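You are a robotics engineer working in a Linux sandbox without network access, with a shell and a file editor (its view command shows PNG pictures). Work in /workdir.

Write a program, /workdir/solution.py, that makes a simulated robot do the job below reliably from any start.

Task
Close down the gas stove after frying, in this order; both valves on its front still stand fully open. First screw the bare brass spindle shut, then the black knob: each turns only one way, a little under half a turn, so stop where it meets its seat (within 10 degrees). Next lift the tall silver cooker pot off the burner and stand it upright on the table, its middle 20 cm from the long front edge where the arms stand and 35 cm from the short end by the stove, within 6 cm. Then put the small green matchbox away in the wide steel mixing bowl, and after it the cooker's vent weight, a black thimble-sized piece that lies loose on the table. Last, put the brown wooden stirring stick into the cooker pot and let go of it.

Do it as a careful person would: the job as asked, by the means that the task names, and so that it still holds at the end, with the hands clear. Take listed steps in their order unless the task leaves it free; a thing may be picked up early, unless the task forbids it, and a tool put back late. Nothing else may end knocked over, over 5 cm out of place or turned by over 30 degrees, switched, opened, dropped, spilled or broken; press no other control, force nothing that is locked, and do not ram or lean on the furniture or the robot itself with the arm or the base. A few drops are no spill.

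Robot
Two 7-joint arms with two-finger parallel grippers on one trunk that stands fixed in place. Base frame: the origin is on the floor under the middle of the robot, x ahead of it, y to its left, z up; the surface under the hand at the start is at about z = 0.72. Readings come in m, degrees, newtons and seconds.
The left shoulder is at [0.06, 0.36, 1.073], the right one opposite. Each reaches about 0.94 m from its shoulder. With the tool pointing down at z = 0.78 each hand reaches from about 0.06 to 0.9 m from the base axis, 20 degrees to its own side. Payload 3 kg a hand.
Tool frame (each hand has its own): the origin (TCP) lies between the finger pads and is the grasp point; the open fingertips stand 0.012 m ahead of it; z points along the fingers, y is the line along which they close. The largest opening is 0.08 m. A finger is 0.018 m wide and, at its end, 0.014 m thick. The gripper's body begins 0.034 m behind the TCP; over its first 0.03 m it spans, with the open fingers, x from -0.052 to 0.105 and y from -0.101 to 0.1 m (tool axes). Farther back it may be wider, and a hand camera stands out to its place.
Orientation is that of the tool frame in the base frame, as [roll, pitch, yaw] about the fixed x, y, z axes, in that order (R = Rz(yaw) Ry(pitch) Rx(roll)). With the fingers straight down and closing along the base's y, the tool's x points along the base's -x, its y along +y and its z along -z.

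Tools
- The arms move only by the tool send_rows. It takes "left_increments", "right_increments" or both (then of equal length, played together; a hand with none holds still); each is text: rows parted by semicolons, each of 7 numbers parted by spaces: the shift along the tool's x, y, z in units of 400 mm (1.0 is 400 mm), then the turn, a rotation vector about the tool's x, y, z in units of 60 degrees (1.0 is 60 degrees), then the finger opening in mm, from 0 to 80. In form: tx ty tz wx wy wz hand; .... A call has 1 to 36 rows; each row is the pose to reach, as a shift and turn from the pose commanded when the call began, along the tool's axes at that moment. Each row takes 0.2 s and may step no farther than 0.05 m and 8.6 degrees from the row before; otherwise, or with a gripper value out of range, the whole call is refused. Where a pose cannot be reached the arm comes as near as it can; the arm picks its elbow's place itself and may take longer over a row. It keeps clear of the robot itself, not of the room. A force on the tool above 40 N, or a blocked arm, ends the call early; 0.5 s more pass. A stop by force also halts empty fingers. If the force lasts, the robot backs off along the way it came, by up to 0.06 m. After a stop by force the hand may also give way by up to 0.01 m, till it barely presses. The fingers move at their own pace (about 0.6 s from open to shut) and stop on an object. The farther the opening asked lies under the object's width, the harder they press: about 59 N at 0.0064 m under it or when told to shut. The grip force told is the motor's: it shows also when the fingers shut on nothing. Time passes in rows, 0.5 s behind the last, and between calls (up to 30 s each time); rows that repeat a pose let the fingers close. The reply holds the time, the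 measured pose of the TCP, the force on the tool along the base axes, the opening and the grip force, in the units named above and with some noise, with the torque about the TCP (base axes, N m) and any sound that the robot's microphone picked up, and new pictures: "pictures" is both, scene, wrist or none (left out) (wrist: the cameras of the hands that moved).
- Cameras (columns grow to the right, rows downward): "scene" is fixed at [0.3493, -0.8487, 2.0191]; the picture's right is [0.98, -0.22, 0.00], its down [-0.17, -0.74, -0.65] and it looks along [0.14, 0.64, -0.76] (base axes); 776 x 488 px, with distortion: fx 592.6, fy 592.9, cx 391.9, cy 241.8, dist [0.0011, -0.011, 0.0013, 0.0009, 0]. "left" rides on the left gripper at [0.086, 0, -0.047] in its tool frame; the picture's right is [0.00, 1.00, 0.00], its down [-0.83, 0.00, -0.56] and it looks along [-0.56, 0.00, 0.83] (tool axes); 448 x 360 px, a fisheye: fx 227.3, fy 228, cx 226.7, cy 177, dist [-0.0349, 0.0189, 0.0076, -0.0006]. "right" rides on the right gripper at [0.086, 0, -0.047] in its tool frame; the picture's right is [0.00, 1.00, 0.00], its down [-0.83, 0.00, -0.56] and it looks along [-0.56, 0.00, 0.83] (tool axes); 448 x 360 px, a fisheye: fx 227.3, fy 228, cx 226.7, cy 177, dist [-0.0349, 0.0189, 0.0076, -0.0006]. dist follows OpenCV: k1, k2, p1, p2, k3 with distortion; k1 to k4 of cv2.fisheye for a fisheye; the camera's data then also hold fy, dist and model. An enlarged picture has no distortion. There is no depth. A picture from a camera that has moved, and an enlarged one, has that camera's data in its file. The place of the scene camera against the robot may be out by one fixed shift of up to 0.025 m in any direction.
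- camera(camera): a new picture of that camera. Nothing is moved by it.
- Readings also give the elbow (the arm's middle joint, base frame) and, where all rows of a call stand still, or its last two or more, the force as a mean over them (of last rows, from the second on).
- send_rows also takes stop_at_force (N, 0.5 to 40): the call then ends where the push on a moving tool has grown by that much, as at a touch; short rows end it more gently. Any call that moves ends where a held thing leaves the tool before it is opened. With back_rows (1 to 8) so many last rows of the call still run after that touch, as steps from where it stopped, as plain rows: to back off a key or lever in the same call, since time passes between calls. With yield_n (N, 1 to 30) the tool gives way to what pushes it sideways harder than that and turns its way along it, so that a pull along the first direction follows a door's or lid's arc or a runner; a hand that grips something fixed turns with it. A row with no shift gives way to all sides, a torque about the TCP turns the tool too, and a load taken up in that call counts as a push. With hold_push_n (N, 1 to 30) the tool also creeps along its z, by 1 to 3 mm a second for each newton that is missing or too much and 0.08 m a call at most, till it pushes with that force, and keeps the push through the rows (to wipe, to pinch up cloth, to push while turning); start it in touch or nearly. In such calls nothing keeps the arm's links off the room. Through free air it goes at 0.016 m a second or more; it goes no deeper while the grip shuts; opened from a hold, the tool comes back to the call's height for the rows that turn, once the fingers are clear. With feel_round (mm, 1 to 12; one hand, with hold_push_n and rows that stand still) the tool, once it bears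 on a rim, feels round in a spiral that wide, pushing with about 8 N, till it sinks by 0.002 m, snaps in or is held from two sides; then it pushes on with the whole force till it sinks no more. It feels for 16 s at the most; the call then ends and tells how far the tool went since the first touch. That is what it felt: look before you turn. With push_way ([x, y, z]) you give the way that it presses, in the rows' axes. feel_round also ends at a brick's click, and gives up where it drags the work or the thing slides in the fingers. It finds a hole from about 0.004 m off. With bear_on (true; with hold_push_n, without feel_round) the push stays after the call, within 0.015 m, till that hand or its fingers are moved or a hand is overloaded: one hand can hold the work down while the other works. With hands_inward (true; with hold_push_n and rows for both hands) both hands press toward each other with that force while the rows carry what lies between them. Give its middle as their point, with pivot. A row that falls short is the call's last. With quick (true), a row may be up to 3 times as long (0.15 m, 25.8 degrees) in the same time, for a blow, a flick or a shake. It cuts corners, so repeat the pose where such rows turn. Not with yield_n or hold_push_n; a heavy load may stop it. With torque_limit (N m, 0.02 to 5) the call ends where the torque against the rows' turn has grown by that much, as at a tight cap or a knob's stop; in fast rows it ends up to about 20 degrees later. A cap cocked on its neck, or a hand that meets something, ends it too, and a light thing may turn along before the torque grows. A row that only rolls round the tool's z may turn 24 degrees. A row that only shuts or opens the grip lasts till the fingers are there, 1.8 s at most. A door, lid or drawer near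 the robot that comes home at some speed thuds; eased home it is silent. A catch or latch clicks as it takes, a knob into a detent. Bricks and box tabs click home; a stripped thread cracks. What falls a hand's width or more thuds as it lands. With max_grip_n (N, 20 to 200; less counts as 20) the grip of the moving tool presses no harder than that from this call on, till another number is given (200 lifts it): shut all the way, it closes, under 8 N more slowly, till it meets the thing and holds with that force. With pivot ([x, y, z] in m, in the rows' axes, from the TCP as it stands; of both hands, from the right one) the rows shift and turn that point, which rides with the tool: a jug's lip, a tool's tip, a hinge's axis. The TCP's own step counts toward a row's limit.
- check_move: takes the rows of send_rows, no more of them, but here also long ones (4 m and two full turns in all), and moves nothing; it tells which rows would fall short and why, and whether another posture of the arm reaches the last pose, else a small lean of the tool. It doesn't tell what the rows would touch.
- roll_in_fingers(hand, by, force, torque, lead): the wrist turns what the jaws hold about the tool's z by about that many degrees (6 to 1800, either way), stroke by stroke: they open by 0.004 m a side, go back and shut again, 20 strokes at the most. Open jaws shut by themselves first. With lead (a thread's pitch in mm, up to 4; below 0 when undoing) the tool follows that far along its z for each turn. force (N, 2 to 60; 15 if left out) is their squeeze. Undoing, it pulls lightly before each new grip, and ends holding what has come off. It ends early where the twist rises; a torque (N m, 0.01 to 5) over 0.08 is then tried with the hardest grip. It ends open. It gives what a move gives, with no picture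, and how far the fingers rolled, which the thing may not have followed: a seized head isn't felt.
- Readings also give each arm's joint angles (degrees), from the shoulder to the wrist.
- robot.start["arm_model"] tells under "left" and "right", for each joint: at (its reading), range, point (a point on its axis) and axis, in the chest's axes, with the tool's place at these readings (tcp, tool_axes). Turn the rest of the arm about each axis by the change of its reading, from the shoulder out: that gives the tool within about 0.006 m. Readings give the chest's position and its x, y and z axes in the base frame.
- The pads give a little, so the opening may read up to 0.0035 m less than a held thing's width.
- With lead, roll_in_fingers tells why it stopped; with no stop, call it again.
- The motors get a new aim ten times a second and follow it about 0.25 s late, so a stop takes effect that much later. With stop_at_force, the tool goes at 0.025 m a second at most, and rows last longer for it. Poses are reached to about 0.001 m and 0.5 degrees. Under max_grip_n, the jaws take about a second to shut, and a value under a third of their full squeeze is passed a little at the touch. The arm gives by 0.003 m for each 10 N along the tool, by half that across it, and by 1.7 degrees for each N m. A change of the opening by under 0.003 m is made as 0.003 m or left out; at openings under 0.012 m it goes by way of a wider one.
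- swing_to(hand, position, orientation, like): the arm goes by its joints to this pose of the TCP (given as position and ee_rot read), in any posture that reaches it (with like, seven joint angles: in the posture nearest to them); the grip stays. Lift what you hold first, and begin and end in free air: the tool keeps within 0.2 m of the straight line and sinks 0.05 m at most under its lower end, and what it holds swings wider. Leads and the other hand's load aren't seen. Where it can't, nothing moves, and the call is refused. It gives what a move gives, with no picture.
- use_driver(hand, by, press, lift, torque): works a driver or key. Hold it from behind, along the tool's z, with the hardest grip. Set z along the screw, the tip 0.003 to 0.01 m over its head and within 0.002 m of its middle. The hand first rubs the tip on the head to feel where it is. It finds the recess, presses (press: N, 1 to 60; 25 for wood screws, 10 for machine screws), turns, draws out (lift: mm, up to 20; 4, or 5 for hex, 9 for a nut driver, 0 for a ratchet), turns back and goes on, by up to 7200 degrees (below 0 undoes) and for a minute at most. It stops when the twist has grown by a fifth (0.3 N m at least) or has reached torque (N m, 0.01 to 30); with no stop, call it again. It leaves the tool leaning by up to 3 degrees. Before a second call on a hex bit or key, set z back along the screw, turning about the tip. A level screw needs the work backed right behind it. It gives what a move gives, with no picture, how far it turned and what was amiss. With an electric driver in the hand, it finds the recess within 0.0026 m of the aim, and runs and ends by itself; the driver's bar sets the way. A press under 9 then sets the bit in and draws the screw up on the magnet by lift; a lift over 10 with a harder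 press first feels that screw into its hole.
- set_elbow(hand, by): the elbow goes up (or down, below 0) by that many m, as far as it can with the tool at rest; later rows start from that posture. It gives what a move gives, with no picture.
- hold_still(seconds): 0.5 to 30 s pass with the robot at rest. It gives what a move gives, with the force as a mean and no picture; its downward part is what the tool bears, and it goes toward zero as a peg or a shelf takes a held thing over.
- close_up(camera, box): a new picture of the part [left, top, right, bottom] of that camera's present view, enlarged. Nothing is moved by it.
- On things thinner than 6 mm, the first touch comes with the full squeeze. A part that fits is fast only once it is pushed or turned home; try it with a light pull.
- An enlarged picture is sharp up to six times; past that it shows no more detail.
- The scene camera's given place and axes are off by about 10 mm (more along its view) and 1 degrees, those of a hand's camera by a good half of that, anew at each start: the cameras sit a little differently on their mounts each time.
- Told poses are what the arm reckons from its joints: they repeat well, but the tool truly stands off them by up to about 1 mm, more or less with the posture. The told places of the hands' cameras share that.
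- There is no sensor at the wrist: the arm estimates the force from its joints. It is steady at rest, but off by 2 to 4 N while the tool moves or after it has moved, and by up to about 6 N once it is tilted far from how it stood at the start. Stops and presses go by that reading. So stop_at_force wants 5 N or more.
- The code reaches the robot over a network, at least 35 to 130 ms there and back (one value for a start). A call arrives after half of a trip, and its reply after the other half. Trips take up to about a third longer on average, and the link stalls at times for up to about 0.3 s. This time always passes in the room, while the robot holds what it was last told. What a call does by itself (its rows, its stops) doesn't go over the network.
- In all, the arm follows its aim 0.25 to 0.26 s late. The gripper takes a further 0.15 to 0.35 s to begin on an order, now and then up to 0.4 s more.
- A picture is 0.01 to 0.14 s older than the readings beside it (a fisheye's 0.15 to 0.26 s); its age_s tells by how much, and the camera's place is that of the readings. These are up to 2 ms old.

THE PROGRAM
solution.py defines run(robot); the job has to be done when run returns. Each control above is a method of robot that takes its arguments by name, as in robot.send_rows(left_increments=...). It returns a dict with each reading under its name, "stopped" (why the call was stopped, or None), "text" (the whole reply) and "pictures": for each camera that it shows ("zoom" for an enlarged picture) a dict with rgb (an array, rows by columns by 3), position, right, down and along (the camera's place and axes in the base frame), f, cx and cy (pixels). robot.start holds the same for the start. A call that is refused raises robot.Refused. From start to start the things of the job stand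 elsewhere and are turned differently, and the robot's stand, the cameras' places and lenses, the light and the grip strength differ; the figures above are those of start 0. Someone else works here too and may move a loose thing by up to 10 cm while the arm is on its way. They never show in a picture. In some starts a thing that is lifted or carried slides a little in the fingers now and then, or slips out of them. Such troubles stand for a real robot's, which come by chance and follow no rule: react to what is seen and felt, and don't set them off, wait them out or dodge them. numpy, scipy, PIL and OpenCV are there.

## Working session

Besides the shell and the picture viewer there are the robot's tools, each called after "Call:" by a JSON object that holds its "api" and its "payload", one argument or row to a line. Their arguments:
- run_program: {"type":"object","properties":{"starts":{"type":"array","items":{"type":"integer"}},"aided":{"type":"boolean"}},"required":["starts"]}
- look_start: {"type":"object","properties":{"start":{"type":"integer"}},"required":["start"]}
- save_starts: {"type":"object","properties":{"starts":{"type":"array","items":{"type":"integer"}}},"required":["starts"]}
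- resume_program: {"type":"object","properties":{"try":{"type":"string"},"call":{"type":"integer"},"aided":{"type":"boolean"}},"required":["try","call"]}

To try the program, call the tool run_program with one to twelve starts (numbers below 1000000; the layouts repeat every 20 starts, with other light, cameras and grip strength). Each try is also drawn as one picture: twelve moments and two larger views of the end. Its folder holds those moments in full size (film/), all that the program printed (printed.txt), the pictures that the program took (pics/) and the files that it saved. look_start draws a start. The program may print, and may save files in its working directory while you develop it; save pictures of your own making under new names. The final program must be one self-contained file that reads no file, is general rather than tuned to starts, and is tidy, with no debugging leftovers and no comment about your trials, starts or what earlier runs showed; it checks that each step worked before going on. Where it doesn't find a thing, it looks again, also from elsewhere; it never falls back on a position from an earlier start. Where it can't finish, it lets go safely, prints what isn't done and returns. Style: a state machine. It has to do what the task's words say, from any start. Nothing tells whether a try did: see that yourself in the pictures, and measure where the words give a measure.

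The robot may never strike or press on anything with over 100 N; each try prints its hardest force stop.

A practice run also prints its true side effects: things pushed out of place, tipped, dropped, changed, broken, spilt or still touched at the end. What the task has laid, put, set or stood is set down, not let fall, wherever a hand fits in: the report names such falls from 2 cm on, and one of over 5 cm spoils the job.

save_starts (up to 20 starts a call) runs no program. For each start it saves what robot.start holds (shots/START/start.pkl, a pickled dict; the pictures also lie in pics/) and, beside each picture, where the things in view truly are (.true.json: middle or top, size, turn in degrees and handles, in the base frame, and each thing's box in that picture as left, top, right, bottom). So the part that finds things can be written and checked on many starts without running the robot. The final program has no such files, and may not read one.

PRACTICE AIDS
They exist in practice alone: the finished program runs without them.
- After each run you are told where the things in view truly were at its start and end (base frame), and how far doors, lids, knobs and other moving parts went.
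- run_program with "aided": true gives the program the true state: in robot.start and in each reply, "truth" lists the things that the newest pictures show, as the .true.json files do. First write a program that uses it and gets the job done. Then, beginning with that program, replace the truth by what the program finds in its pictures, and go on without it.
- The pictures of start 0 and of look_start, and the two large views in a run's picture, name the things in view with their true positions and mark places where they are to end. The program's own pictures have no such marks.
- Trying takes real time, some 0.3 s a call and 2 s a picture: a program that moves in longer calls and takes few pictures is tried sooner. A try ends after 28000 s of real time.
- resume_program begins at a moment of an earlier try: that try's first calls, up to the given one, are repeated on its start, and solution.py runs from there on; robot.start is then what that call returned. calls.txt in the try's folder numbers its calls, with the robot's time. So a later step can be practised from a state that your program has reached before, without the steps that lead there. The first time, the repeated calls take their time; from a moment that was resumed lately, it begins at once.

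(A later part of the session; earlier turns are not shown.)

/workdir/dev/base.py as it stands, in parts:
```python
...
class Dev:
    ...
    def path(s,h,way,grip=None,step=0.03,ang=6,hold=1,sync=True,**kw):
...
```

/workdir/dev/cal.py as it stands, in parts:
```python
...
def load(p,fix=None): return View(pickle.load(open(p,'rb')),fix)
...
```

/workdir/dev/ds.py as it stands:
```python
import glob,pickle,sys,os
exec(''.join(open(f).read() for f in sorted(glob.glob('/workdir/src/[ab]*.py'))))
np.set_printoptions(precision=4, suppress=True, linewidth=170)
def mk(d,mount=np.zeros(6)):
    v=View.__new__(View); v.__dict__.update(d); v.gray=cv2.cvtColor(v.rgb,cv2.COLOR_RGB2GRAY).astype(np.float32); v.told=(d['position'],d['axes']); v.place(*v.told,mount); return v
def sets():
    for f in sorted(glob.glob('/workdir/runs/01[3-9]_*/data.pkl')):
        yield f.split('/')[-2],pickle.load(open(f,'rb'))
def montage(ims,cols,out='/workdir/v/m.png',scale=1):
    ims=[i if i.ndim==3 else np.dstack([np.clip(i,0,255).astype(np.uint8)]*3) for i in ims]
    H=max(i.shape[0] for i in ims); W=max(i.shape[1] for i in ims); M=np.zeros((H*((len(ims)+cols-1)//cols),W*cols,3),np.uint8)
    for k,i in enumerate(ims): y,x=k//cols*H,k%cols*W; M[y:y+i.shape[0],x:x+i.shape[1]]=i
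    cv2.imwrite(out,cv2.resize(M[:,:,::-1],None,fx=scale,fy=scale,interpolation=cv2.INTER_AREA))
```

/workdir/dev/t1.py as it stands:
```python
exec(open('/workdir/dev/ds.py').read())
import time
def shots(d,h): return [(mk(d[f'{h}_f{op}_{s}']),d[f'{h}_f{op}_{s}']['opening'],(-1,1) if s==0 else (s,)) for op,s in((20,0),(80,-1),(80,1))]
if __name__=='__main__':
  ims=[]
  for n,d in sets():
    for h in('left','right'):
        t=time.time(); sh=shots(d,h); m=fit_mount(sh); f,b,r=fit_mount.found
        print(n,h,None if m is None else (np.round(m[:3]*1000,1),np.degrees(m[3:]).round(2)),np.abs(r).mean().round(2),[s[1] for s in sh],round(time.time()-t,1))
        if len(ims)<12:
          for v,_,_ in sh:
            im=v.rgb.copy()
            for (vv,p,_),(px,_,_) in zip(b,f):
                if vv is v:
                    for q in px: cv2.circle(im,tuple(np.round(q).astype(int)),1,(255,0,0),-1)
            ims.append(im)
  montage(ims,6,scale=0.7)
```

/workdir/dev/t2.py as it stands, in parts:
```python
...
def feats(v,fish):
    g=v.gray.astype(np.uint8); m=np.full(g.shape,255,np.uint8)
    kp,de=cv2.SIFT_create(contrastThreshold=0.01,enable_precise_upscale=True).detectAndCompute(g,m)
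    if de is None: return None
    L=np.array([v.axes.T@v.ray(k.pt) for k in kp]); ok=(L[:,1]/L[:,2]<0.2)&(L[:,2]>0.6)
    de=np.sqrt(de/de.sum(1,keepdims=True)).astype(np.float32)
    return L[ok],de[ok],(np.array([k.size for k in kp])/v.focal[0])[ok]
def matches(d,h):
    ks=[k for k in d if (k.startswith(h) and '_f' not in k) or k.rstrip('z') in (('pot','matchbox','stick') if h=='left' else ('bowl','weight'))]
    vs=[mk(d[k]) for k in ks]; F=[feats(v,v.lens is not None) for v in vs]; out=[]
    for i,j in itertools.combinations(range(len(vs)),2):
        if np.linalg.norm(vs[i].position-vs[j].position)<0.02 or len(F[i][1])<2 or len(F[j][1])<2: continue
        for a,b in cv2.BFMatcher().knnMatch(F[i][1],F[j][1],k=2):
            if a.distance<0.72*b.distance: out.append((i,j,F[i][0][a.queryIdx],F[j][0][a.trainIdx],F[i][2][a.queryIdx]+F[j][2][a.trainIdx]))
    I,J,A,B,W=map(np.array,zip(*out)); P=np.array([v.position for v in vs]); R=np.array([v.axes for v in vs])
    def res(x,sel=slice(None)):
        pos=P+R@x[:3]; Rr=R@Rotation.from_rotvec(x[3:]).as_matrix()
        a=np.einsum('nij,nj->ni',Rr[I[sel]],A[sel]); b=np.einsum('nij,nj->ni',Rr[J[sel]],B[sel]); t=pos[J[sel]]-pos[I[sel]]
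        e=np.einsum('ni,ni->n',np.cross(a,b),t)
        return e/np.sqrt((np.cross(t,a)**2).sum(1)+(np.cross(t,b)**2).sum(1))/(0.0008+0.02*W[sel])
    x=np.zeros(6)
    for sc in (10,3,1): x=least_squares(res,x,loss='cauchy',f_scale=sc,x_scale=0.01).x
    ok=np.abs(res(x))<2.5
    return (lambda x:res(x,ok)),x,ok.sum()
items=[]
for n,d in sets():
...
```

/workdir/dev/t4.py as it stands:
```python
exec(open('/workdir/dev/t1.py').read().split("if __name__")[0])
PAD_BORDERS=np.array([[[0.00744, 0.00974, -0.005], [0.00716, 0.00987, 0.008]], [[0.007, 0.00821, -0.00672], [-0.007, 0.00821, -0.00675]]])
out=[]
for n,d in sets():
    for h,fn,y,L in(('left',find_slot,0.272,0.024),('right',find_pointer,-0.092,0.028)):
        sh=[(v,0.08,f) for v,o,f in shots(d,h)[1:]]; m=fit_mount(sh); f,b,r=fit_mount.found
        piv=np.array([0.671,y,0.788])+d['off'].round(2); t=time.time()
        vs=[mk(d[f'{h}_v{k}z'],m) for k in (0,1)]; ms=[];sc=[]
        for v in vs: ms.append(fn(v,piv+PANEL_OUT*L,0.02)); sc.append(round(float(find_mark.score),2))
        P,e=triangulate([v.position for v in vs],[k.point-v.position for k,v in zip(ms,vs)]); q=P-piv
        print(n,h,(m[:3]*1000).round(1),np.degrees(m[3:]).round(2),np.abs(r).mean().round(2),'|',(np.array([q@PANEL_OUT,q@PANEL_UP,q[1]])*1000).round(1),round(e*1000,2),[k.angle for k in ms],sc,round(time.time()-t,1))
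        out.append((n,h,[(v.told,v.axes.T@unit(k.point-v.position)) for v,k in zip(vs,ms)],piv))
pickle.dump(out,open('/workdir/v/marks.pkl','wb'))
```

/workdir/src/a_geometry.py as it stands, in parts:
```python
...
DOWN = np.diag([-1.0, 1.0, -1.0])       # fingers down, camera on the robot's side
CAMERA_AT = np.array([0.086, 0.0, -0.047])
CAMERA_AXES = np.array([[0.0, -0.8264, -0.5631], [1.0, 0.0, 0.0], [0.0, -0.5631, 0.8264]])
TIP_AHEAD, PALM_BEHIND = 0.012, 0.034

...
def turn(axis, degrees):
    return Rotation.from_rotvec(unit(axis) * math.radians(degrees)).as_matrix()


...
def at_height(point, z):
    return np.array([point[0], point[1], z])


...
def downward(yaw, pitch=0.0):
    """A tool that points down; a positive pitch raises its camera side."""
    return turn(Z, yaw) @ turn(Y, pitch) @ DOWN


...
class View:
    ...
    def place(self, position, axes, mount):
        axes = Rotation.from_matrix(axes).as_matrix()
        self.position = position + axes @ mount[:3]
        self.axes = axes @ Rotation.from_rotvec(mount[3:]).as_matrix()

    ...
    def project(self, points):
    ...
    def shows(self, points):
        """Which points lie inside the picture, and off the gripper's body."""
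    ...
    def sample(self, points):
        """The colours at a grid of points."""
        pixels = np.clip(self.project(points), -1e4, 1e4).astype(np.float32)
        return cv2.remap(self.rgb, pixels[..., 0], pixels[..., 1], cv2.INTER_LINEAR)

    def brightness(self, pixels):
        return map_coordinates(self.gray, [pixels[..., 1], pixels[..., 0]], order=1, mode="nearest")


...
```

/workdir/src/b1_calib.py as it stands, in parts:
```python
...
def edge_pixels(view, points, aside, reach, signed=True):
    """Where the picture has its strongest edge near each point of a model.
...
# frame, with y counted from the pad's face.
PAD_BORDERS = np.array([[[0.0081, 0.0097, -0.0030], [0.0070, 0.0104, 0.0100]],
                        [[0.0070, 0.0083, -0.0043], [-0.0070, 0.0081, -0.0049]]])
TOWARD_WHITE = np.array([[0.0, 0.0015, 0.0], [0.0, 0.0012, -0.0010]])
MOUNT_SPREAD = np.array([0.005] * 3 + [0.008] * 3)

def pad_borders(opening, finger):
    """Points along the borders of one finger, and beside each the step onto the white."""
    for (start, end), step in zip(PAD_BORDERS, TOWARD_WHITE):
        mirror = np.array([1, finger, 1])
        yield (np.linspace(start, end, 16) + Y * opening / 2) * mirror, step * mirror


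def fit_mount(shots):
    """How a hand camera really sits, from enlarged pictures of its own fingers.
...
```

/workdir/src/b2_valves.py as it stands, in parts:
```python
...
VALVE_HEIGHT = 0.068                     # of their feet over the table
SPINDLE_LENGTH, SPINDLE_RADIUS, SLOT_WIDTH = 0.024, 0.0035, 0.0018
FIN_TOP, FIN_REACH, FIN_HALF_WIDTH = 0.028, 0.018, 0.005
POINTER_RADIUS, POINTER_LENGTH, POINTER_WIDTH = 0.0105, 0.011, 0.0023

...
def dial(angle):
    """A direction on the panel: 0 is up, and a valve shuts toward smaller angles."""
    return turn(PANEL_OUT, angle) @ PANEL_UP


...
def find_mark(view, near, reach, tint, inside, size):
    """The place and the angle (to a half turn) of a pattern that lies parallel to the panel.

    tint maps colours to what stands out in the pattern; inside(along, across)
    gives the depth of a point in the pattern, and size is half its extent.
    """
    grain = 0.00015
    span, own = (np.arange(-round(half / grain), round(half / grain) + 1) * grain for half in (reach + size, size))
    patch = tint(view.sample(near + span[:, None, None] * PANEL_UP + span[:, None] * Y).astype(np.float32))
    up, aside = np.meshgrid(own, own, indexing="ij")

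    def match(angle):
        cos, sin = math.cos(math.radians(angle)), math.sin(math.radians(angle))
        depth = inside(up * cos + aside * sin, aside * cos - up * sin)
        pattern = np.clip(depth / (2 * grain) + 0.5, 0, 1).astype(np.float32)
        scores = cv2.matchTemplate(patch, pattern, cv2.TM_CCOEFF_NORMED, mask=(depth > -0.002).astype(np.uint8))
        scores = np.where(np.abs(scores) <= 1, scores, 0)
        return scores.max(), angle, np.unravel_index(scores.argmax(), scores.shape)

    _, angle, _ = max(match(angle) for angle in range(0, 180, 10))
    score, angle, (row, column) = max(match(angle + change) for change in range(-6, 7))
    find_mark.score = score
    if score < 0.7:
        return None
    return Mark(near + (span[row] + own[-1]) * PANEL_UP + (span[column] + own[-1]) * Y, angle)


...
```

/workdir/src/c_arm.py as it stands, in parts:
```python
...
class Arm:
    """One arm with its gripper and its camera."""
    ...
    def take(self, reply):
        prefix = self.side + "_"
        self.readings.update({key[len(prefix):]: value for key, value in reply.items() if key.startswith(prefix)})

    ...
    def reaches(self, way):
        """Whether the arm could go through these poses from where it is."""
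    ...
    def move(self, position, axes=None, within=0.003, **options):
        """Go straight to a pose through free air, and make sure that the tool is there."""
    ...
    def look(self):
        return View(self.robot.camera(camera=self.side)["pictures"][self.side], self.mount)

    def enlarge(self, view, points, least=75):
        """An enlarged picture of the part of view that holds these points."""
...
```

View /workdir/v/m.png

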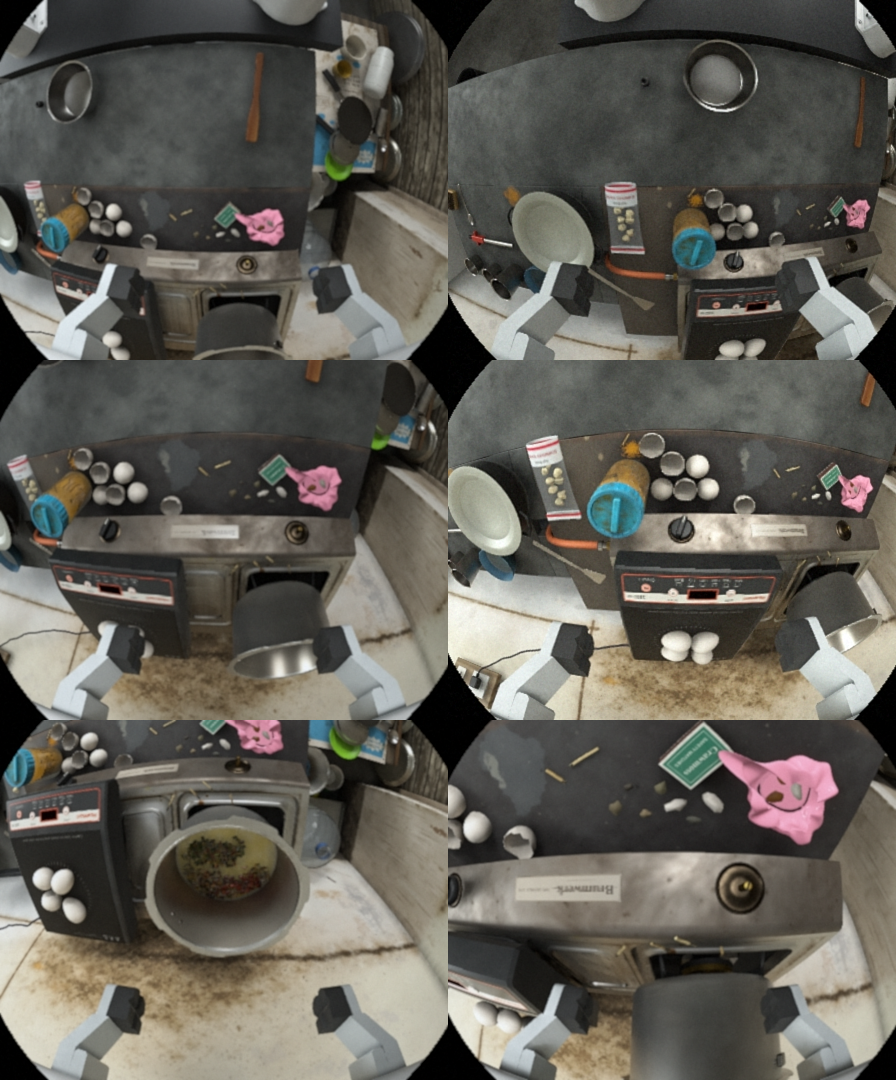

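```bash
cd /workdir; python3 - <<'E'
s=open('dev/t2.py').read()
head=s.split("items=[]")[0]
open('dev/t5.py','w').write(head+'''
PAD_BORDERS=np.array([[[0.00744, 0.00974, -0.005], [0.00716, 0.00987, 0.008]], [[0.007, 0.00821, -0.00672], [-0.007, 0.00821, -0.00675]]])
marks={(n,h):(r,p) for n,h,r,p in pickle.load(open('/workdir/v/marks.pkl','rb'))}
items=[]
for n,d in sets():
    for h in('left','right'):
        sh=[(v,0.08,f) for v,o,f in shots(d,h)[1:]]; m0=fit_mount(sh); f,b,r=fit_mount.found
        meta=[(o,fi,k) for v,o,fs in sh for fi in fs for k in (0,1)]
        items.append((n,h,m0,[(bb[0],m,ff) for bb,m,ff in zip(b,meta,f)],*matches(d,h)))
def model(p):
    return np.array([[[p[0],p[1],-0.005],[p[2],p[3],0.008]],[[0.007,p[4],p[5]],[-0.007,p[6],p[7]]]])
def edge_res(B,m,it):
    r=[]
    for v,(o,fi,k),(px,ways,_) in it[3]:
        v.place(CAMERA_AT,CAMERA_AXES,m); pts=(np.linspace(*B[k],16)+Y*o/2)*[1,fi,1]
        r.append(np.sum((v.project(pts)-px)*ways,1))
    return np.concatenate(r)
def mark_res(g,m,it):
    rays,piv=marks[it[0],it[1]]
    P=piv+(PANEL_OUT*g[0] if it[1]=='left' else PANEL_OUT*g[1]+dial(160)*g[2])
    r=[]
    for (p,A),l in rays:
        o=p+A@m[:3]; w=A@Rotation.from_rotvec(m[3:]).as_matrix()@l
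        r.append(np.cross(w,P-o))
    return np.concatenate(r)/0.0006
def res(x,ws):
    B=model(x[:8]); r=[]
    for i,it in enumerate(items):
        m=x[11+6*i:17+6*i]; r+=[edge_res(B,m,it)/0.5,m/np.array([.005]*3+[.006]*3),it[4](m)*ws,mark_res(x[8:11],m,it)]
    return np.concatenate(r)
x=np.r_[.00744,.00974,.00716,.00987,.00821,-.00672,.00821,-.00675,.023,.028,.0105,np.concatenate([it[2] for it in items])]
for ws in (0.001,0.3):
    o=least_squares(res,x,args=(ws,),loss='soft_l1',x_scale=0.001,max_nfev=25); print(model(o.x[:8]).round(5).tolist(),o.x[8:11])
    f=lambda m:np.r_[m[:3]*1000,np.degrees(m[3:])].round(2)
    for i,it in enumerate(items):
        m=o.x[11+6*i:17+6*i]; print(it[0],it[1],f(m),'sift',it[6],f(it[5]-m),np.abs(edge_res(model(o.x[:8]),m,it)).mean().round(2),np.abs(mark_res(o.x[8:11],m,it)).max().round(1))
    print('mean',f(o.x[11:].reshape(-1,6).mean(0)))
''')
E
time python3 dev/t5.py
```

```text
[[[0.01682, 0.00599, -0.005], [0.01661, 0.00606, 0.008]], [[0.007, 0.0041, -0.01049], [-0.007, 0.00426, -0.01037]]] [0.0238 0.0299 0.0117]
013_start0 left [-1.51 -8.23  3.09 -0.42  0.25 -0.15] sift 577 [-0.91  0.22  3.91 -0.16  0.58 -0.26] 0.08 2.3
013_start0 right [-4.32 -2.77  9.99  0.06  0.11  0.41] sift 123 [-4.31  7.51 -2.85  0.4   0.19  0.14] 0.15 1.3
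016_start23 left [ 6.35 -4.69 -1.09 -0.05  0.45  0.18] sift 426 [-4.49  3.4   0.16  0.46  0.82 -0.23] 0.03 0.7
016_start23 right [ 0.38 -0.42 -7.14  0.27 -0.19  0.17] sift 184 [-1.88  5.04 -0.7  -0.19 -0.1   0.1 ] 0.16 2.0
016_start25 left [ 0.95 -0.13  0.26  0.03 -0.17  0.5 ] sift 443 [-0.99  1.75  3.81 -0.2   0.08 -0.03] 0.04 1.1
016_start25 right [-4.71 -1.32 -2.96  0.05  0.37  0.51] sift 183 [ 3.06  6.39 -2.92  0.33  0.02 -0.15] 0.19 1.7
016_start26 left [ 0.69 -3.23  9.69  0.05 -0.26  0.07] sift 638 [-1.68  0.45  3.61 -0.13  0.72 -0.  ] 0.08 3.2
016_start26 right [ 2.51 -4.33 -1.74  0.59  0.38  0.3 ] sift 164 [-2.06 11.94 -3.61  0.55 -0.07 -0.25] 0.08 1.5
016_start28 left [ 0.94  0.31  0.06 -0.32 -0.12 -0.43] sift 383 [-2.66  5.61  2.83  0.48  0.39  0.21] 0.05 1.0
016_start28 right [ 2.8  -3.3  -3.57 -0.29 -0.32 -0.08] sift 147 [ 3.29 11.47 -5.68  0.56 -0.28 -0.25] 0.13 1.4
016_start31 left [ 3.09  4.57 -2.73  0.   -0.29 -0.21] sift 562 [-0.25  4.85  1.14  0.33  0.57 -0.28] 0.07 1.2
016_start31 right [ 2.28 -0.91  5.75  0.2  -0.05  0.33] sift 122 [ 21.51  13.48 -11.71   1.36  -0.32  -0.89] 0.11 0.9
016_start36 left [ 3.37 -6.09 -2.74  0.07  0.19 -0.41] sift 711 [ 0.99  2.76  3.04  0.28  0.45 -0.7 ] 0.05 1.7
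016_start36 right [ 2.34  3.72  5.42  0.15  0.22 -0.03] sift 236 [ 2.31 12.48 -4.07  0.72  0.01 -0.51] 0.18 1.0
mean [ 1.08 -1.92  0.88  0.03  0.04  0.08]
[[[0.01086, 0.00819, -0.005], [0.01028, 0.00849, 0.008]], [[0.007, 0.00639, -0.0071], [-0.007, 0.00672, -0.00688]]] [0.0198 0.0268 0.0102]
013_start0 left [-2.69 -7.35  6.09 -0.48  0.68 -0.49] sift 577 [ 0.27 -0.67  0.92 -0.1   0.15  0.07] 0.12 3.0
013_start0 right [-4.13 -1.73 13.32 -0.05 -0.06  0.53] sift 123 [-4.49  6.46 -6.19  0.52  0.36  0.02] 0.17 1.3
016_start23 left [ 5.53 -3.5   1.43  0.01  0.92 -0.12] sift 426 [-3.67  2.21 -2.37  0.39  0.34  0.07] 0.08 1.9
016_start23 right [ 0.94  0.31 -4.48 -0.13 -0.4   0.32] sift 184 [-2.44  4.3  -3.36  0.21  0.11 -0.05] 0.15 1.7
016_start25 left [ 0.76  0.76  3.26 -0.31 -0.09  0.41] sift 443 [-0.81  0.86  0.82  0.13 -0.    0.06] 0.1 3.1
016_start25 right [-3.57 -0.42 -0.29 -0.21 -0.19  0.87] sift 183 [ 1.93  5.5  -5.59  0.59  0.59 -0.51] 0.23 2.0
016_start26 left [-0.07 -2.12 12.99 -0.01  0.08 -0.15] sift 638 [-0.91 -0.67  0.31 -0.06  0.37  0.22] 0.16 3.8
016_start26 right [ 3.05 -3.43  1.08  0.39  0.23  0.43] sift 164 [-2.61 11.04 -6.43  0.75  0.09 -0.38] 0.1 0.9
016_start28 left [ 0.57  1.57  2.86 -0.43  0.06 -0.54] sift 383 [-2.29  4.35  0.03  0.58  0.21  0.33] 0.08 2.4
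016_start28 right [ 3.44 -2.15 -0.95 -0.37 -0.51  0.08] sift 147 [ 2.65 10.31 -8.29  0.63 -0.09 -0.41] 0.15 1.9
016_start31 left [ 1.96  6.53 -0.35  0.21  0.32 -0.4 ] sift 562 [ 0.88  2.89 -1.24  0.12 -0.04 -0.09] 0.25 1.4
016_start31 right [ 2.7   0.51  8.76  0.25 -0.17  0.43] sift 122 [ 21.09  12.06 -14.72   1.31  -0.2   -0.99] 0.11 1.5
016_start36 left [ 1.95 -4.73 -0.38  0.27  0.85 -0.82] sift 711 [ 2.41  1.4   0.68  0.08 -0.2  -0.29] 0.19 1.3
016_start36 right [ 2.28  4.89  8.62 -0.15  0.31 -0.06] sift 236 [ 2.37 11.31 -7.28  1.03 -0.08 -0.48] 0.19 1.8
mean [ 0.91 -0.78  3.71 -0.07  0.14  0.03]
real	0m46.791s
user	0m55.331s
sys	0m1.962s
```

```bash
cd /workdir; sed -i 's/    B=model(x\[:8\]); r=\[\]$/    B=model(x[:8]); r=[(x[8:10]-[.0225,.0282])\/0.0003]/; s/for ws in (0.001,0.3)/for ws in (0.1,)/' dev/t5.py; time python3 dev/t5.py; python3 - <<'E'
import json,glob
for f in glob.glob('/workdir/shots/0/*.true.json')+glob.glob('/workdir/shots/0/*/*.true.json'):
    T=json.load(open(f)); T=T['things'] if isinstance(T,dict) else T
    for t in T:
        if 'spindle' in t['name']: print(f,t)
E
```

```text
[[[0.01434, 0.00665, -0.005], [0.01388, 0.00687, 0.008]], [[0.007, 0.00495, -0.00792], [-0.007, 0.00528, -0.0077]]] [0.0222 0.0281 0.0112]
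013_start0 left [-2.24 -8.27  5.63 -0.49  0.51 -0.4 ] sift 577 [-0.18  0.25  1.38 -0.09  0.31 -0.01] 0.09 2.0
013_start0 right [-4.2  -2.72 12.6   0.01  0.02  0.46] sift 123 [-4.43  7.46 -5.46  0.46  0.28  0.09] 0.15 1.0
016_start23 left [ 5.82 -4.64  1.24 -0.08  0.72  0.01] sift 426 [-3.96  3.35 -2.17  0.49  0.54 -0.06] 0.03 1.3
016_start23 right [ 0.57 -0.68 -4.68 -0.02 -0.26  0.23] sift 184 [-2.07  5.29 -3.16  0.1  -0.04  0.04] 0.15 2.2
016_start25 left [ 0.83 -0.21  2.8  -0.17 -0.12  0.46] sift 443 [-0.88  1.84  1.28 -0.01  0.03  0.01] 0.04 1.4
016_start25 right [-3.76 -1.56 -0.5  -0.21 -0.05  0.79] sift 183 [ 2.11  6.63 -5.38  0.59  0.45 -0.43] 0.21 2.1
016_start26 left [ 0.19 -3.17 12.3   0.01 -0.05 -0.1 ] sift 638 [-1.18  0.38  1.   -0.08  0.5   0.17] 0.11 3.0
016_start26 right [ 2.64 -4.42  0.74  0.44  0.36  0.35] sift 164 [-2.2  12.03 -6.09  0.7  -0.04 -0.3 ] 0.09 0.9
016_start28 left [ 0.71  0.37  2.51 -0.43 -0.01 -0.5 ] sift 383 [-2.43  5.55  0.38  0.58  0.28  0.29] 0.06 1.2
016_start28 right [ 3.03 -3.38 -1.11 -0.46 -0.39 -0.  ] sift 147 [ 3.05 11.55 -8.13  0.73 -0.21 -0.32] 0.14 1.5
016_start31 left [ 2.41  4.92 -0.47  0.03  0.05 -0.36] sift 562 [ 0.43  4.5  -1.11  0.29  0.23 -0.12] 0.14 0.9
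016_start31 right [ 2.36 -0.79  8.28  0.15 -0.06  0.36] sift 122 [ 21.44  13.36 -14.24   1.41  -0.32  -0.92] 0.1 1.3
016_start36 left [ 2.39 -5.93 -0.5   0.12  0.61 -0.71] sift 711 [ 1.97  2.6   0.79  0.23  0.03 -0.39] 0.13 1.2
016_start36 right [ 2.17  3.69  8.03 -0.06  0.32 -0.07] sift 236 [ 2.48 12.51 -6.69  0.94 -0.09 -0.46] 0.18 1.6
mean [ 0.92 -1.91  3.35 -0.08  0.12  0.04]
real	0m28.904s
user	0m33.038s
sys	0m2.030s
```

```bash
cd /workdir; cat > dev/e11.py <<'E'
import pickle
def run(robot):
    L,R=Arm(robot,'left'),Arm(robot,'right'); out={}
    def keep(n,A,v):
        d=dict(v.__dict__); d.pop('gray'); d['pose']=A.pose; d['opening']=A.opening; out[n]=d; return v
    park=lambda A:A.move([0.25,0.62*A.sign,1.18],DOWN)
    park(R); park(L)
    for A in (L,R):
        v=A.look(); p,F=A.pose
        for s in (-1,1): keep(f'{A.side}_f80_{s}',A,A.enlarge(v,p+F@[0.003,s*0.05,0],least=110))
        c=np.array([0.58,0.08*A.sign-0.02,0.72]); k=0
        for yaw in (-110,-70,-30,10,50):
            for pitch,side,dist in ((20,0,.36),(45,15,.3),(0,-15,.32)):
                F=downward(yaw*A.sign,pitch)@turn(X,side); cam=c-F@CAMERA_AXES[:,2]*dist; p=cam-F@CAMERA_AT
                if p[2]<0.97: p=p+Z*(0.97-p[2])
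                if p[0]>0.62: p[2]=max(p[2],1.06)
                if not A.reaches([(p,F)]): continue
                try: A.move(p,F)
                except Setback as e: print(e); continue
                A.take(robot.hold_still(seconds=0.5)); keep(f'{A.side}_c{k}',A,A.look()); k+=1
        print(A.side,k); A.move(at_height(A.aim[0],1.15)); park(A)
    pickle.dump(out,open('cal.pkl','wb'))
E
cat src/a_geometry.py src/c_arm.py dev/e11.py > solution.py
```

```text
(no output)
```

Call:
{"api": "run_program", "payload": {
  "starts": [0,23]
}}

```text
start 0: the program ran to its end; ended at 122 s after 120 calls; force stops 0; side effects: none; picture: runs/017_start0/film.png
truly, at the start (base frame, m): black gas knob middle [0.661, -0.092, 0.795], turned to 160.0 degrees (shut 0.0, open 160.0); pressure cooker pot middle [0.833, 0.253, 0.913], turned -90.0 degrees; cooking table top [0.535, -0.316, 0.72], turned -90.0 degrees; matchbox middle [0.572, 0.228, 0.727], turned -42.0 degrees; steel mixing bowl middle [0.272, -0.136, 0.751], turned 73.0 degrees; cooker vent weight middle [0.279, -0.287, 0.729], turned 101.0 degrees; wooden stirring stick middle [0.303, 0.286, 0.724], turned 175.0 degrees; plus key middle [0.703, -0.107, 0.9], slid to -0.0 (shut 0.0, open 0.002); power key middle [0.694, -0.147, 0.898], slid to -0.0 (shut 0.0, open 0.002); minus key middle [0.709, -0.017, 0.9], slid to -0.0 (shut 0.0, open 0.002); blue jar lid middle [0.598, -0.189, 0.838], turned -90.0 degrees; egg middle [0.824, -0.102, 0.927], turned 169.0 degrees; egg middle [0.83, -0.048, 0.927], turned 22.0 degrees
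truly, at the end (base frame, m): black gas knob middle [0.661, -0.092, 0.795], turned to 160.0 degrees (shut 0.0, open 160.0); pressure cooker pot middle [0.833, 0.253, 0.913], turned -90.0 degrees; cooking table top [0.535, -0.316, 0.72], turned -90.0 degrees; matchbox middle [0.572, 0.228, 0.727], turned -42.0 degrees; steel mixing bowl middle [0.272, -0.136, 0.751], turned 73.0 degrees; cooker vent weight middle [0.279, -0.287, 0.729], turned 101.0 degrees; wooden stirring stick middle [0.303, 0.286, 0.724], turned 175.0 degrees
truly, parts that move: black gas knob turns from 0 (shut) to 160 (open) degrees: 160 at the start, 160 to 160 on the way, 160 at the end; plus key slides from 0 (shut) to 2 (open) mm: -0 at the start, -0 to -0 on the way, -0 at the end; power key slides from 0 (shut) to 2 (open) mm: -0 at the start, -0 to -0 on the way, -0 at the end; minus key slides from 0 (shut) to 2 (open) mm: -0 at the start, -0 to -0 on the way, -0 at the end; brass gas spindle turns from 0 (shut) to 160 (open) degrees: 160 at the start, 160 to 160 on the way, 160 at the end; matchbox tray slides from 0 (shut) to 36 (open) mm: 0 at the start, 0 to 0 on the way, 0 at the end
left 13
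right 13

start 23: the program ran to its end; ended at 120 s after 120 calls; force stops 0; side effects: none; picture: runs/017_start23/film.png
truly, at the start (base frame, m): black gas knob middle [0.661, -0.092, 0.795], turned to 160.0 degrees (shut 0.0, open 160.0); pressure cooker pot middle [0.833, 0.253, 0.913], turned -90.0 degrees; cooking table top [0.535, -0.316, 0.72], turned -90.0 degrees; matchbox middle [0.572, 0.228, 0.727], turned -42.0 degrees; steel mixing bowl middle [0.342, -0.322, 0.751], turned -109.0 degrees; cooker vent weight middle [0.477, -0.345, 0.729], turned -28.0 degrees; wooden stirring stick middle [0.388, 0.252, 0.724], turned 8.0 degrees; power key middle [0.694, -0.147, 0.898], slid to -0.0 (shut 0.0, open 0.002); blue jar lid middle [0.598, -0.189, 0.838], turned -90.0 degrees; egg middle [0.823, -0.102, 0.927], turned 169.0 degrees; egg middle [0.83, -0.048, 0.927], turned 22.0 degrees; egg middle [0.875, -0.106, 0.927], turned -178.0 degrees; induction cooktop middle [0.832, -0.073, 0.872], turned -94.0 degrees; turmeric jar middle [0.598, -0.189, 0.781], turned -90.0 degrees
truly, at the end (base frame, m): black gas knob middle [0.661, -0.092, 0.795], turned to 160.0 degrees (shut 0.0, open 160.0); pressure cooker pot middle [0.833, 0.253, 0.913], turned -90.0 degrees; cooking table top [0.535, -0.316, 0.72], turned -90.0 degrees; matchbox middle [0.572, 0.228, 0.727], turned -42.0 degrees; steel mixing bowl middle [0.342, -0.322, 0.751], turned -109.0 degrees; cooker vent weight middle [0.477, -0.345, 0.729], turned -28.0 degrees; wooden stirring stick middle [0.388, 0.252, 0.724], turned 8.0 degrees
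truly, parts that move: black gas knob turns from 0 (shut) to 160 (open) degrees: 160 at the start, 160 to 160 on the way, 160 at the end; power key slides from 0 (shut) to 2 (open) mm: -0 at the start, -0 to -0 on the way, -0 at the end; brass gas spindle turns from 0 (shut) to 160 (open) degrees: 160 at the start, 160 to 160 on the way, 160 at the end; matchbox tray slides from 0 (shut) to 36 (open) mm: 0 at the start, 0 to 0 on the way, 0 at the end; minus key slides from 0 (shut) to 2 (open) mm: -0 at the start, -0 to -0 on the way, -0 at the end; plus key slides from 0 (shut) to 2 (open) mm: -0 at the start, -0 to -0 on the way, -0 at the end
left 13
right 13
```

```bash
cd /workdir; cat > dev/t6.py <<'E'
exec(open('/workdir/dev/t2.py').read().split("def matches")[0])
PAD_BORDERS=np.array([[[0.00744, 0.00974, -0.005], [0.00716, 0.00987, 0.008]], [[0.007, 0.00821, -0.00672], [-0.007, 0.00821, -0.00675]]])
f6=lambda m:np.r_[m[:3]*1000,np.degrees(m[3:6]),m[6:]].round(3)
def matches(d,h):
    vs=[mk(d[k]) for k in d if k.startswith(h+'_c')]; F=[feats(v,1) for v in vs]; out=[]
    for i,j in itertools.combinations(range(len(vs)),2):
        if np.linalg.norm(vs[i].position-vs[j].position)<0.04: continue
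        for a,b in cv2.BFMatcher().knnMatch(F[i][1],F[j][1],k=2):
            if a.distance<0.7*b.distance: out.append((i,j,F[i][0][a.queryIdx],F[j][0][a.trainIdx],F[i][2][a.queryIdx]+F[j][2][a.trainIdx]))
    I,J,A,B,W=map(np.array,zip(*out)); P=np.array([v.position for v in vs]); R=np.array([v.axes for v in vs])
    def bend(L,x):
        if len(x)==6: return L
        th=np.arccos(L[:,2]); t2=th*(1+x[6]+x[7]*th**2); return np.c_[L[:,:2]*(np.sin(t2)/np.sin(th))[:,None],np.cos(t2)]
    def res(x,sel=slice(None)):
        pos=P+R@x[:3]; Rr=R@Rotation.from_rotvec(x[3:6]).as_matrix()
        a=np.einsum('nij,nj->ni',Rr[I[sel]],bend(A[sel],x)); b=np.einsum('nij,nj->ni',Rr[J[sel]],bend(B[sel],x)); t=pos[J[sel]]-pos[I[sel]]
        e=np.einsum('ni,ni->n',np.cross(a,b),t)
        return e/np.sqrt((np.cross(t,a)**2).sum(1)+(np.cross(t,b)**2).sum(1))/(0.0008+0.02*W[sel])
    x=np.zeros(6)
    for sc in (10,3,1): x=least_squares(res,x,loss='cauchy',f_scale=sc,x_scale=0.01).x
    ok=np.abs(res(x))<2.5
    x2=least_squares(res,np.r_[x,0,0],loss='cauchy',f_scale=1,x_scale=0.01).x
    print(h,len(I),ok.sum(),f6(x),np.median(np.abs(res(x))).round(2),'\n   lens',f6(x2),np.median(np.abs(res(x2))).round(2))
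    return x
items=[]
for f in sorted(glob.glob('/workdir/runs/017*/cal.pkl')):
    d=pickle.load(open(f,'rb'))
    for h in('left','right'):
        x=matches(d,h); sh=[(mk(d[f'{h}_f80_{s}']),0.08,(s,)) for s in(-1,1)]; m=fit_mount(sh); print('   fing',f6(m),'diff',f6(x-m))
        f,b,r=fit_mount.found; meta=[(o,fi,k) for v,o,fs in sh for fi in fs for k in (0,1)]
        items.append((x,m,[(bb[0],mm,ff) for bb,mm,ff in zip(b,meta,f)]))
def model(p): return np.array([[[p[0],p[1],-0.005],[p[2],p[3],0.008]],[[0.007,p[4],p[5]],[-0.007,p[6],p[7]]]])
def edge_res(B,m,it):
    r=[]
    for v,(o,fi,k),(px,ways,_) in it[2]:
        v.place(CAMERA_AT,CAMERA_AXES,m); pts=(np.linspace(*B[k],16)+Y*o/2)*[1,fi,1]
        r.append(np.sum((v.project(pts)-px)*ways,1))
    return np.concatenate(r)
def res(x):
    r=[]
    for i,it in enumerate(items):
        m=x[8+6*i:14+6*i]; r+=[edge_res(model(x[:8]),m,it)/0.5,(m-it[0])/np.array([.0005]*3+[.001]*3)]
    return np.concatenate(r)
o=least_squares(res,np.r_[.00744,.00974,.00716,.00987,.00821,-.00672,.00821,-.00675,np.concatenate([it[0] for it in items])],x_scale=0.001,loss='soft_l1')
print(model(o.x[:8]).round(5).tolist())
for i,it in enumerate(items): m=o.x[8+6*i:14+6*i]; print(f6(m-it[0]),np.abs(edge_res(model(o.x[:8]),m,it)).mean().round(2))
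E
time python3 dev/t6.py
```

```text
left 4220 3677 [-1.643 -6.963  5.973 -0.512  0.598 -0.156] 0.66 
   lens [-1.748 -7.07   2.178 -0.524  0.611 -0.207 -0.01  -0.005] 0.67
   fing [-1.634 -6.332  5.985 -0.604  0.227 -0.174] diff [-0.008 -0.631 -0.012  0.092  0.371  0.019]
right 2544 2064 [-4.345 -1.972 15.152 -0.331  0.108  0.22 ] 0.86 
   lens [-4.562 -2.096 11.841 -0.351  0.141  0.265 -0.007 -0.008] 0.85
   fing [-4.19  -0.091 13.305  0.086 -0.106  0.468] diff [-0.156 -1.88   1.847 -0.417  0.214 -0.248]
left 4088 3474 [ 6.754 -2.608 -1.437  0.158  0.866  0.215] 0.75 
   lens [ 6.664 -2.414 -3.608  0.183  0.874  0.168 -0.007 -0.002] 0.74
   fing [ 6.942 -2.082  1.184 -0.006  0.46   0.256] diff [-0.188 -0.526 -2.621  0.165  0.406 -0.041]
right 2300 1922 [ 1.479  0.22  -7.021 -0.116 -0.271  0.29 ] 0.8 
   lens [ 1.471  0.211 -8.282 -0.119 -0.27   0.304 -0.001 -0.008] 0.79
   fing [ 1.047  2.38  -5.309  0.2   -0.43   0.331] diff [ 0.432 -2.16  -1.712 -0.316  0.159 -0.041]
[[[0.00012, 0.01525, -0.005], [-0.00026, 0.01539, 0.008]], [[0.007, 0.01513, -0.0013], [-0.007, 0.01504, -0.00141]]]
[-0.663 -0.999 -0.209 -0.03  -0.206 -0.155] 0.11
[-0.923  0.351 -0.808  0.037 -0.02   0.034] 0.24
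[ 0.181 -0.397  1.519 -0.015 -0.008  0.013] 0.11
[-0.619  1.139  0.126  0.01  -0.022  0.015] 0.19
real	0m14.655s
user	0m14.007s
sys	0m1.034s
```

```bash
cd /workdir; sed -i 's/r=\[(x\[8:10\]-\[.0225,.0282\])\/0.0003\]/r=[(x[8:10]-[.0225,.0282])\/0.0003,np.array([(x[0]+x[2])\/2-0.008]*10)\/0.0001]/' dev/t5.py; time python3 dev/t5.py | sed 's/sift.*\]//'
```

```text
[[[0.00811, 0.01068, -0.005], [0.00789, 0.01075, 0.008]], [[0.007, 0.0076, -0.00577], [-0.007, 0.00795, -0.00554]]] [0.0221 0.028  0.011 ]
013_start0 left [-2.45 -8.74  5.83 -0.5   0.56 -0.36]  0.09 1.7
013_start0 right [-4.56 -2.65 13.31  0.03  0.07  0.52]  0.15 1.5
016_start23 left [ 6.43 -4.91  1.21 -0.12  0.61 -0.07]  0.03 1.4
016_start23 right [ 0.58 -0.66 -5.1  -0.05 -0.24  0.22]  0.15 1.9
016_start25 left [ 0.97 -0.03  2.86 -0.16 -0.15  0.46]  0.04 1.6
016_start25 right [-3.92 -1.55 -0.67 -0.23 -0.08  0.9 ]  0.22 2.2
016_start26 left [ 0.21 -3.11 12.97  0.03 -0.04 -0.09]  0.11 2.8
016_start26 right [ 2.91 -4.68  0.68  0.38  0.3   0.3 ]  0.1 0.9
016_start28 left [ 0.78  0.6   2.56 -0.41 -0.02 -0.5 ]  0.06 1.2
016_start28 right [ 3.37 -3.55 -1.31 -0.5  -0.46 -0.05]  0.14 1.7
016_start31 left [ 2.59  5.51 -0.59  0.09  0.04 -0.41]  0.14 1.1
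016_start31 right [ 2.62 -0.6   8.72  0.17 -0.11  0.33]  0.1 1.5
016_start36 left [ 2.6  -6.38 -0.65  0.06  0.61 -0.74]  0.13 0.8
016_start36 right [ 2.44  4.32  8.46  0.    0.27 -0.09]  0.18 1.9
mean [ 1.04 -1.89  3.45 -0.09  0.1   0.03]
real	0m43.931s
user	0m40.920s
sys	0m3.295s
```

```bash
cd /workdir; python3 - <<'E'
import re
p='src/b1_calib.py'; s=open(p).read()
s=s.replace('''[[[0.0081, 0.0097, -0.0030], [0.0070, 0.0104, 0.0100]],
                        [[0.0070, 0.0083, -0.0043], [-0.0070, 0.0081, -0.0049]]]''','''[[[0.0081, 0.0107, -0.0050], [0.0079, 0.0107, 0.0080]],
                        [[0.0070, 0.0076, -0.0058], [-0.0070, 0.0080, -0.0055]]]''')
i=s.index('def pad_borders')
s=s[:i]+'''def pad_borders(finger):
    """Points along the borders of one wide open finger, and with each the step onto the white."""
    for (start, end), step in zip(PAD_BORDERS, TOWARD_WHITE):
        mirror = np.array([1, finger, 1])
        yield (np.linspace(start, end, 16) + Y * WIDEST / 2) * mirror, step * mirror


def fit_mount(views):
    """How a hand camera really sits, or None.

    views holds an enlarged picture of each wide open finger, by its side.
    """
    borders = [(view, points, step) for finger, view in views.items() for points, step in pad_borders(finger)]

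    def mounted(mount):
        for view in views.values():
            view.place(CAMERA_AT, CAMERA_AXES, mount)

    def misses(mount, found):
        mounted(mount)
        return np.concatenate([np.sum((view.project(points) - pixels) * ways, axis=1)
                               for (view, points, _), (pixels, ways, _) in zip(borders, found)])

    mounted(np.zeros(6))
    span = np.arange(-0.018, 0.0181, 0.001)
    shifts = np.stack(np.meshgrid(span, span, span), -1).reshape(-1, 3)
    contrast = np.zeros(len(shifts))
    for view, points, step in borders:
        seen = points[::5] - shifts[:, None] @ CAMERA_AXES.T
        white, black = (view.brightness(view.project(seen + side * step)) + 10 for side in (1, -1))
        contrast += np.clip(np.log(white / black), -0.5, 0.8).mean(axis=1)
    near = cv2.blur(contrast.reshape((len(span),) * 3), (3, 3)).ravel()
    mount = np.concatenate([shifts[(contrast + near).argmax()], np.zeros(3)])
    for reach in (24, 8, 4):
        mounted(mount)
        found = [edge_pixels(view, points, points + step, reach) for view, points, step in borders]
        mount = least_squares(lambda m: np.concatenate([misses(m, found), 0.5 * m / MOUNT_SPREAD]),
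                              mount, loss="soft_l1", f_scale=0.5, x_scale=0.001).x
    return mount if np.mean(np.abs(misses(mount, found)) < 1.5) > 0.8 else None


'''
open(p,'w').write(s)
p='src/a_geometry.py'; s=open(p).read()
s=s.replace("TIP_AHEAD, PALM_BEHIND = 0.012, 0.034","TIP_AHEAD, PALM_BEHIND, WIDEST = 0.012, 0.034, 0.08")
open(p,'w').write(s)
p='src/b2_valves.py'; s=open(p).read()
s=s.replace("0.024, 0.0035, 0.0018","0.022, 0.0035, 0.0018").replace("= 0.0105, 0.011, 0.0023","= 0.011, 0.011, 0.0023").replace("    find_mark.score = score\n","")
open(p,'w').write(s)
E
cat >> dev/ds.py <<'E'
def mounts(n,d):
    f=f'/workdir/v/mount_{n}.pkl'
    if not os.path.exists(f): pickle.dump({h:fit_mount({s:mk(d[f'{h}_f80_{s}']) for s in(-1,1)}) for h in('left','right')},open(f,'wb'))
    return pickle.load(open(f,'rb'))
def hand(k): return 'left' if k.startswith(('left','pot','match','stick')) else 'right'
def views():
    for n,d in sets():
        M=mounts(n,d); yield n,d,{k:mk(d[k],M[hand(k)]) for k in d if k not in('off','truth')}
E
python3 - <<'E'
exec(open('/workdir/dev/ds.py').read())
ims=[]
for n,d,V in views():
    for k in('left_s0','right_s0'):
        xs=np.arange(0.8,0.08,-0.003); ys=np.arange(0.65,-0.7,-0.003)
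        G=np.stack(np.broadcast_arrays(xs[:,None],ys[None],0.72),-1); im=V[k].sample(G); im[~V[k].shows(G)]=0; ims.append(im)
montage(ims,2)
exec(open('/workdir/dev/lay.py').read().split('if __name__')[0].split('\nims')[0]) if 0 else None
E
cat dev/lay.py | head -30
```

```text
import json,numpy as np,cv2
def truth(s):
    T={}
    for c in ['scene','right','left']:
        for t in json.load(open(f'/workdir/shots/{s}/pics/000_{c}.true.json'))['things']: T.setdefault(t['name'],t)
    return T
if __name__=='__main__':
  ims=[]
  for s in range(20):
    T=truth(s); off=np.array(T['cooking table']['top'][:2])-[0.535,-0.316]
    im=np.full((260,440,3),255,np.uint8); S=400
    px=lambda p:(int((0.5-p[1])*S),int((0.72-p[0])*S))
    cv2.rectangle(im,px((0.183,0.423)),px((0.887,-1)),(0,0,0),1); cv2.line(im,px((0.66,0.42)),px((0.66,-0.2)),(0,0,0),2)
    cv2.circle(im,px((0.383,0.073)),int(0.11*S),(0,160,0),1); cv2.circle(im,px((0.598,-0.189)),int(0.042*S),(200,100,0),-1)
    cv2.circle(im,px((0.572,0.228)),10,(0,200,0),-1); cv2.circle(im,px((0.598,0.32)),20,(200,100,255),-1)
    for p in [(0.529,-0.141),(0.568,-0.108),(0.572,-0.068),(0.615,-0.088),(0.617,-0.129),(0.618,-0.048),(0.642,0.025)]: cv2.circle(im,px(p),8,(150,150,150),1)
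    c=lambda n:np.array(T[n]['centre'][:2])-off
    cv2.circle(im,px(c('steel mixing bowl')),int(0.073*S),(100,100,100),2); cv2.circle(im,px(c('cooker vent weight')),4,(0,0,0),-1)
    y=np.radians(T['wooden stirring stick']['yaw']); d=np.array([np.cos(y),np.sin(y)])*0.1; k=c('wooden stirring stick')
    cv2.line(im,px(k-d),px(k+d),(30,90,180),8); cv2.circle(im,px(k+d),3,(0,0,255),-1)
    cv2.putText(im,f'{s} {off.round(2)}',(5,250),0,0.5,(0,0,0)); ims.append(im)
  cv2.imwrite('v/m.png',np.vstack([np.hstack(ims[i:i+4]) for i in range(0,20,4)]))
```

View /workdir/v/m.png

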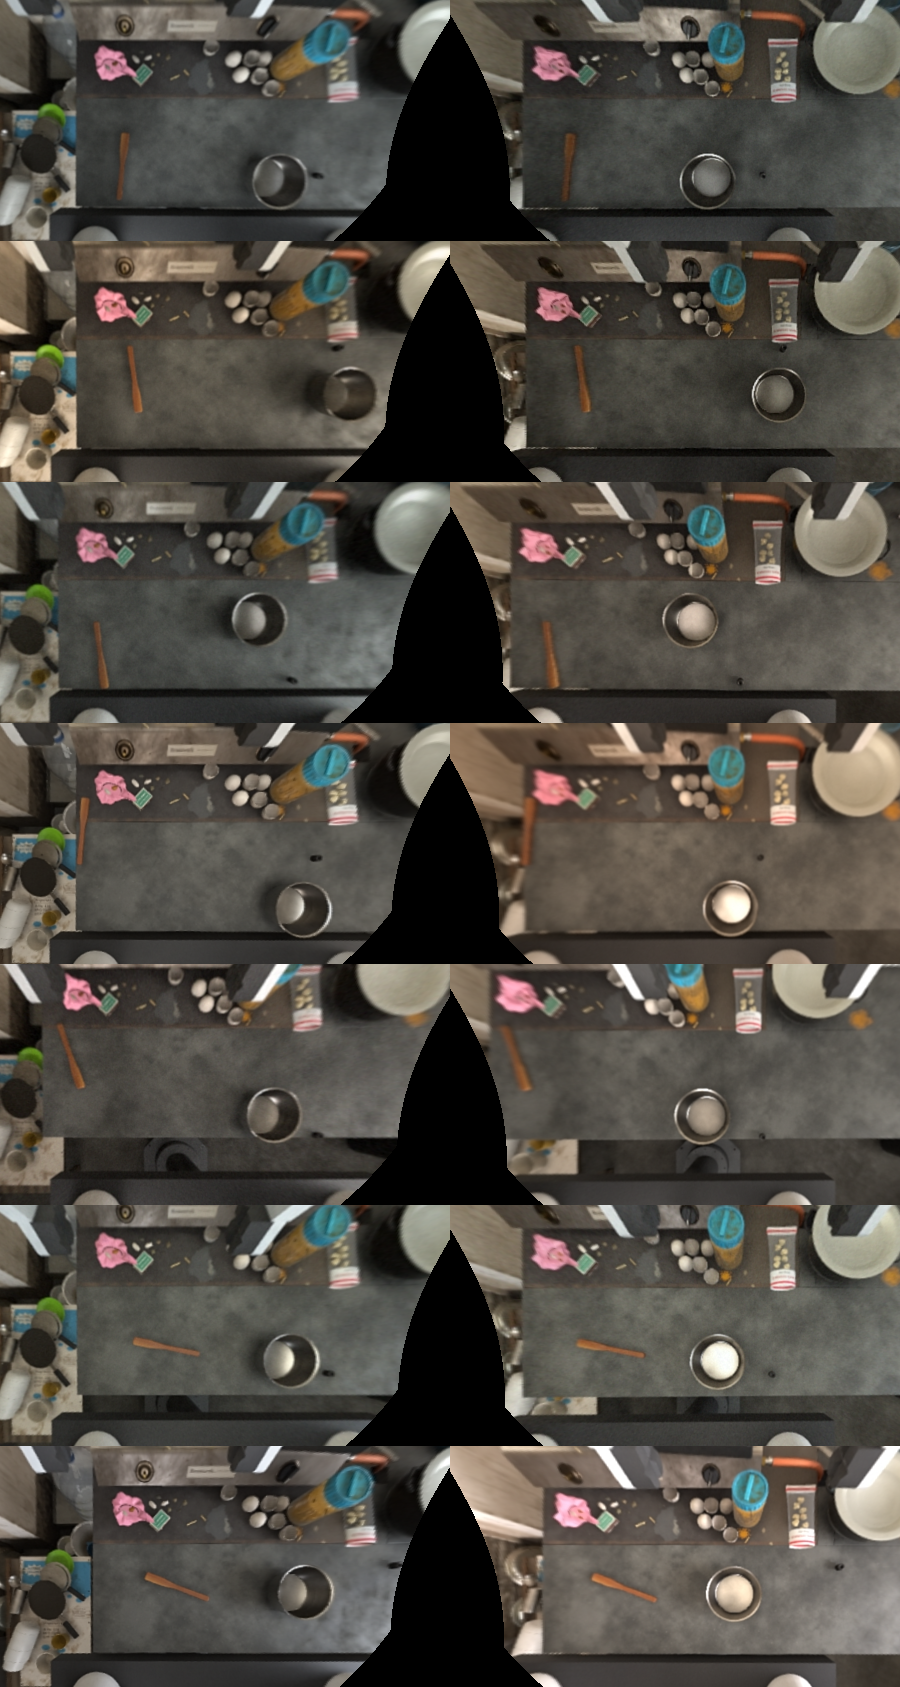

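```bash
cd /workdir; python3 - <<'E'
exec(open('/workdir/dev/ds.py').read())
ims=[];im2=[]
for n,d,V in views():
    for k in('left_s1','right_s1'):
        xs=np.arange(0.9,0.55,-0.002); ys=np.arange(0.5,-0.3,-0.002)
        G=np.stack(np.broadcast_arrays(xs[:,None],ys[None],0.79),-1); im=V[k].sample(G); im[~V[k].shows(G)]=0; ims.append(im)
    for k in ('potz','matchboxz','stickz','bowlz','weightz'):
        im2.append(cv2.resize(V[k].rgb,(260,260),interpolation=cv2.INTER_AREA) if k in V else np.zeros((260,260,3),np.uint8))
montage(ims,2); montage(im2,5,'/workdir/v/m2.png',scale=0.9)
E
```

```text
(no output)
```

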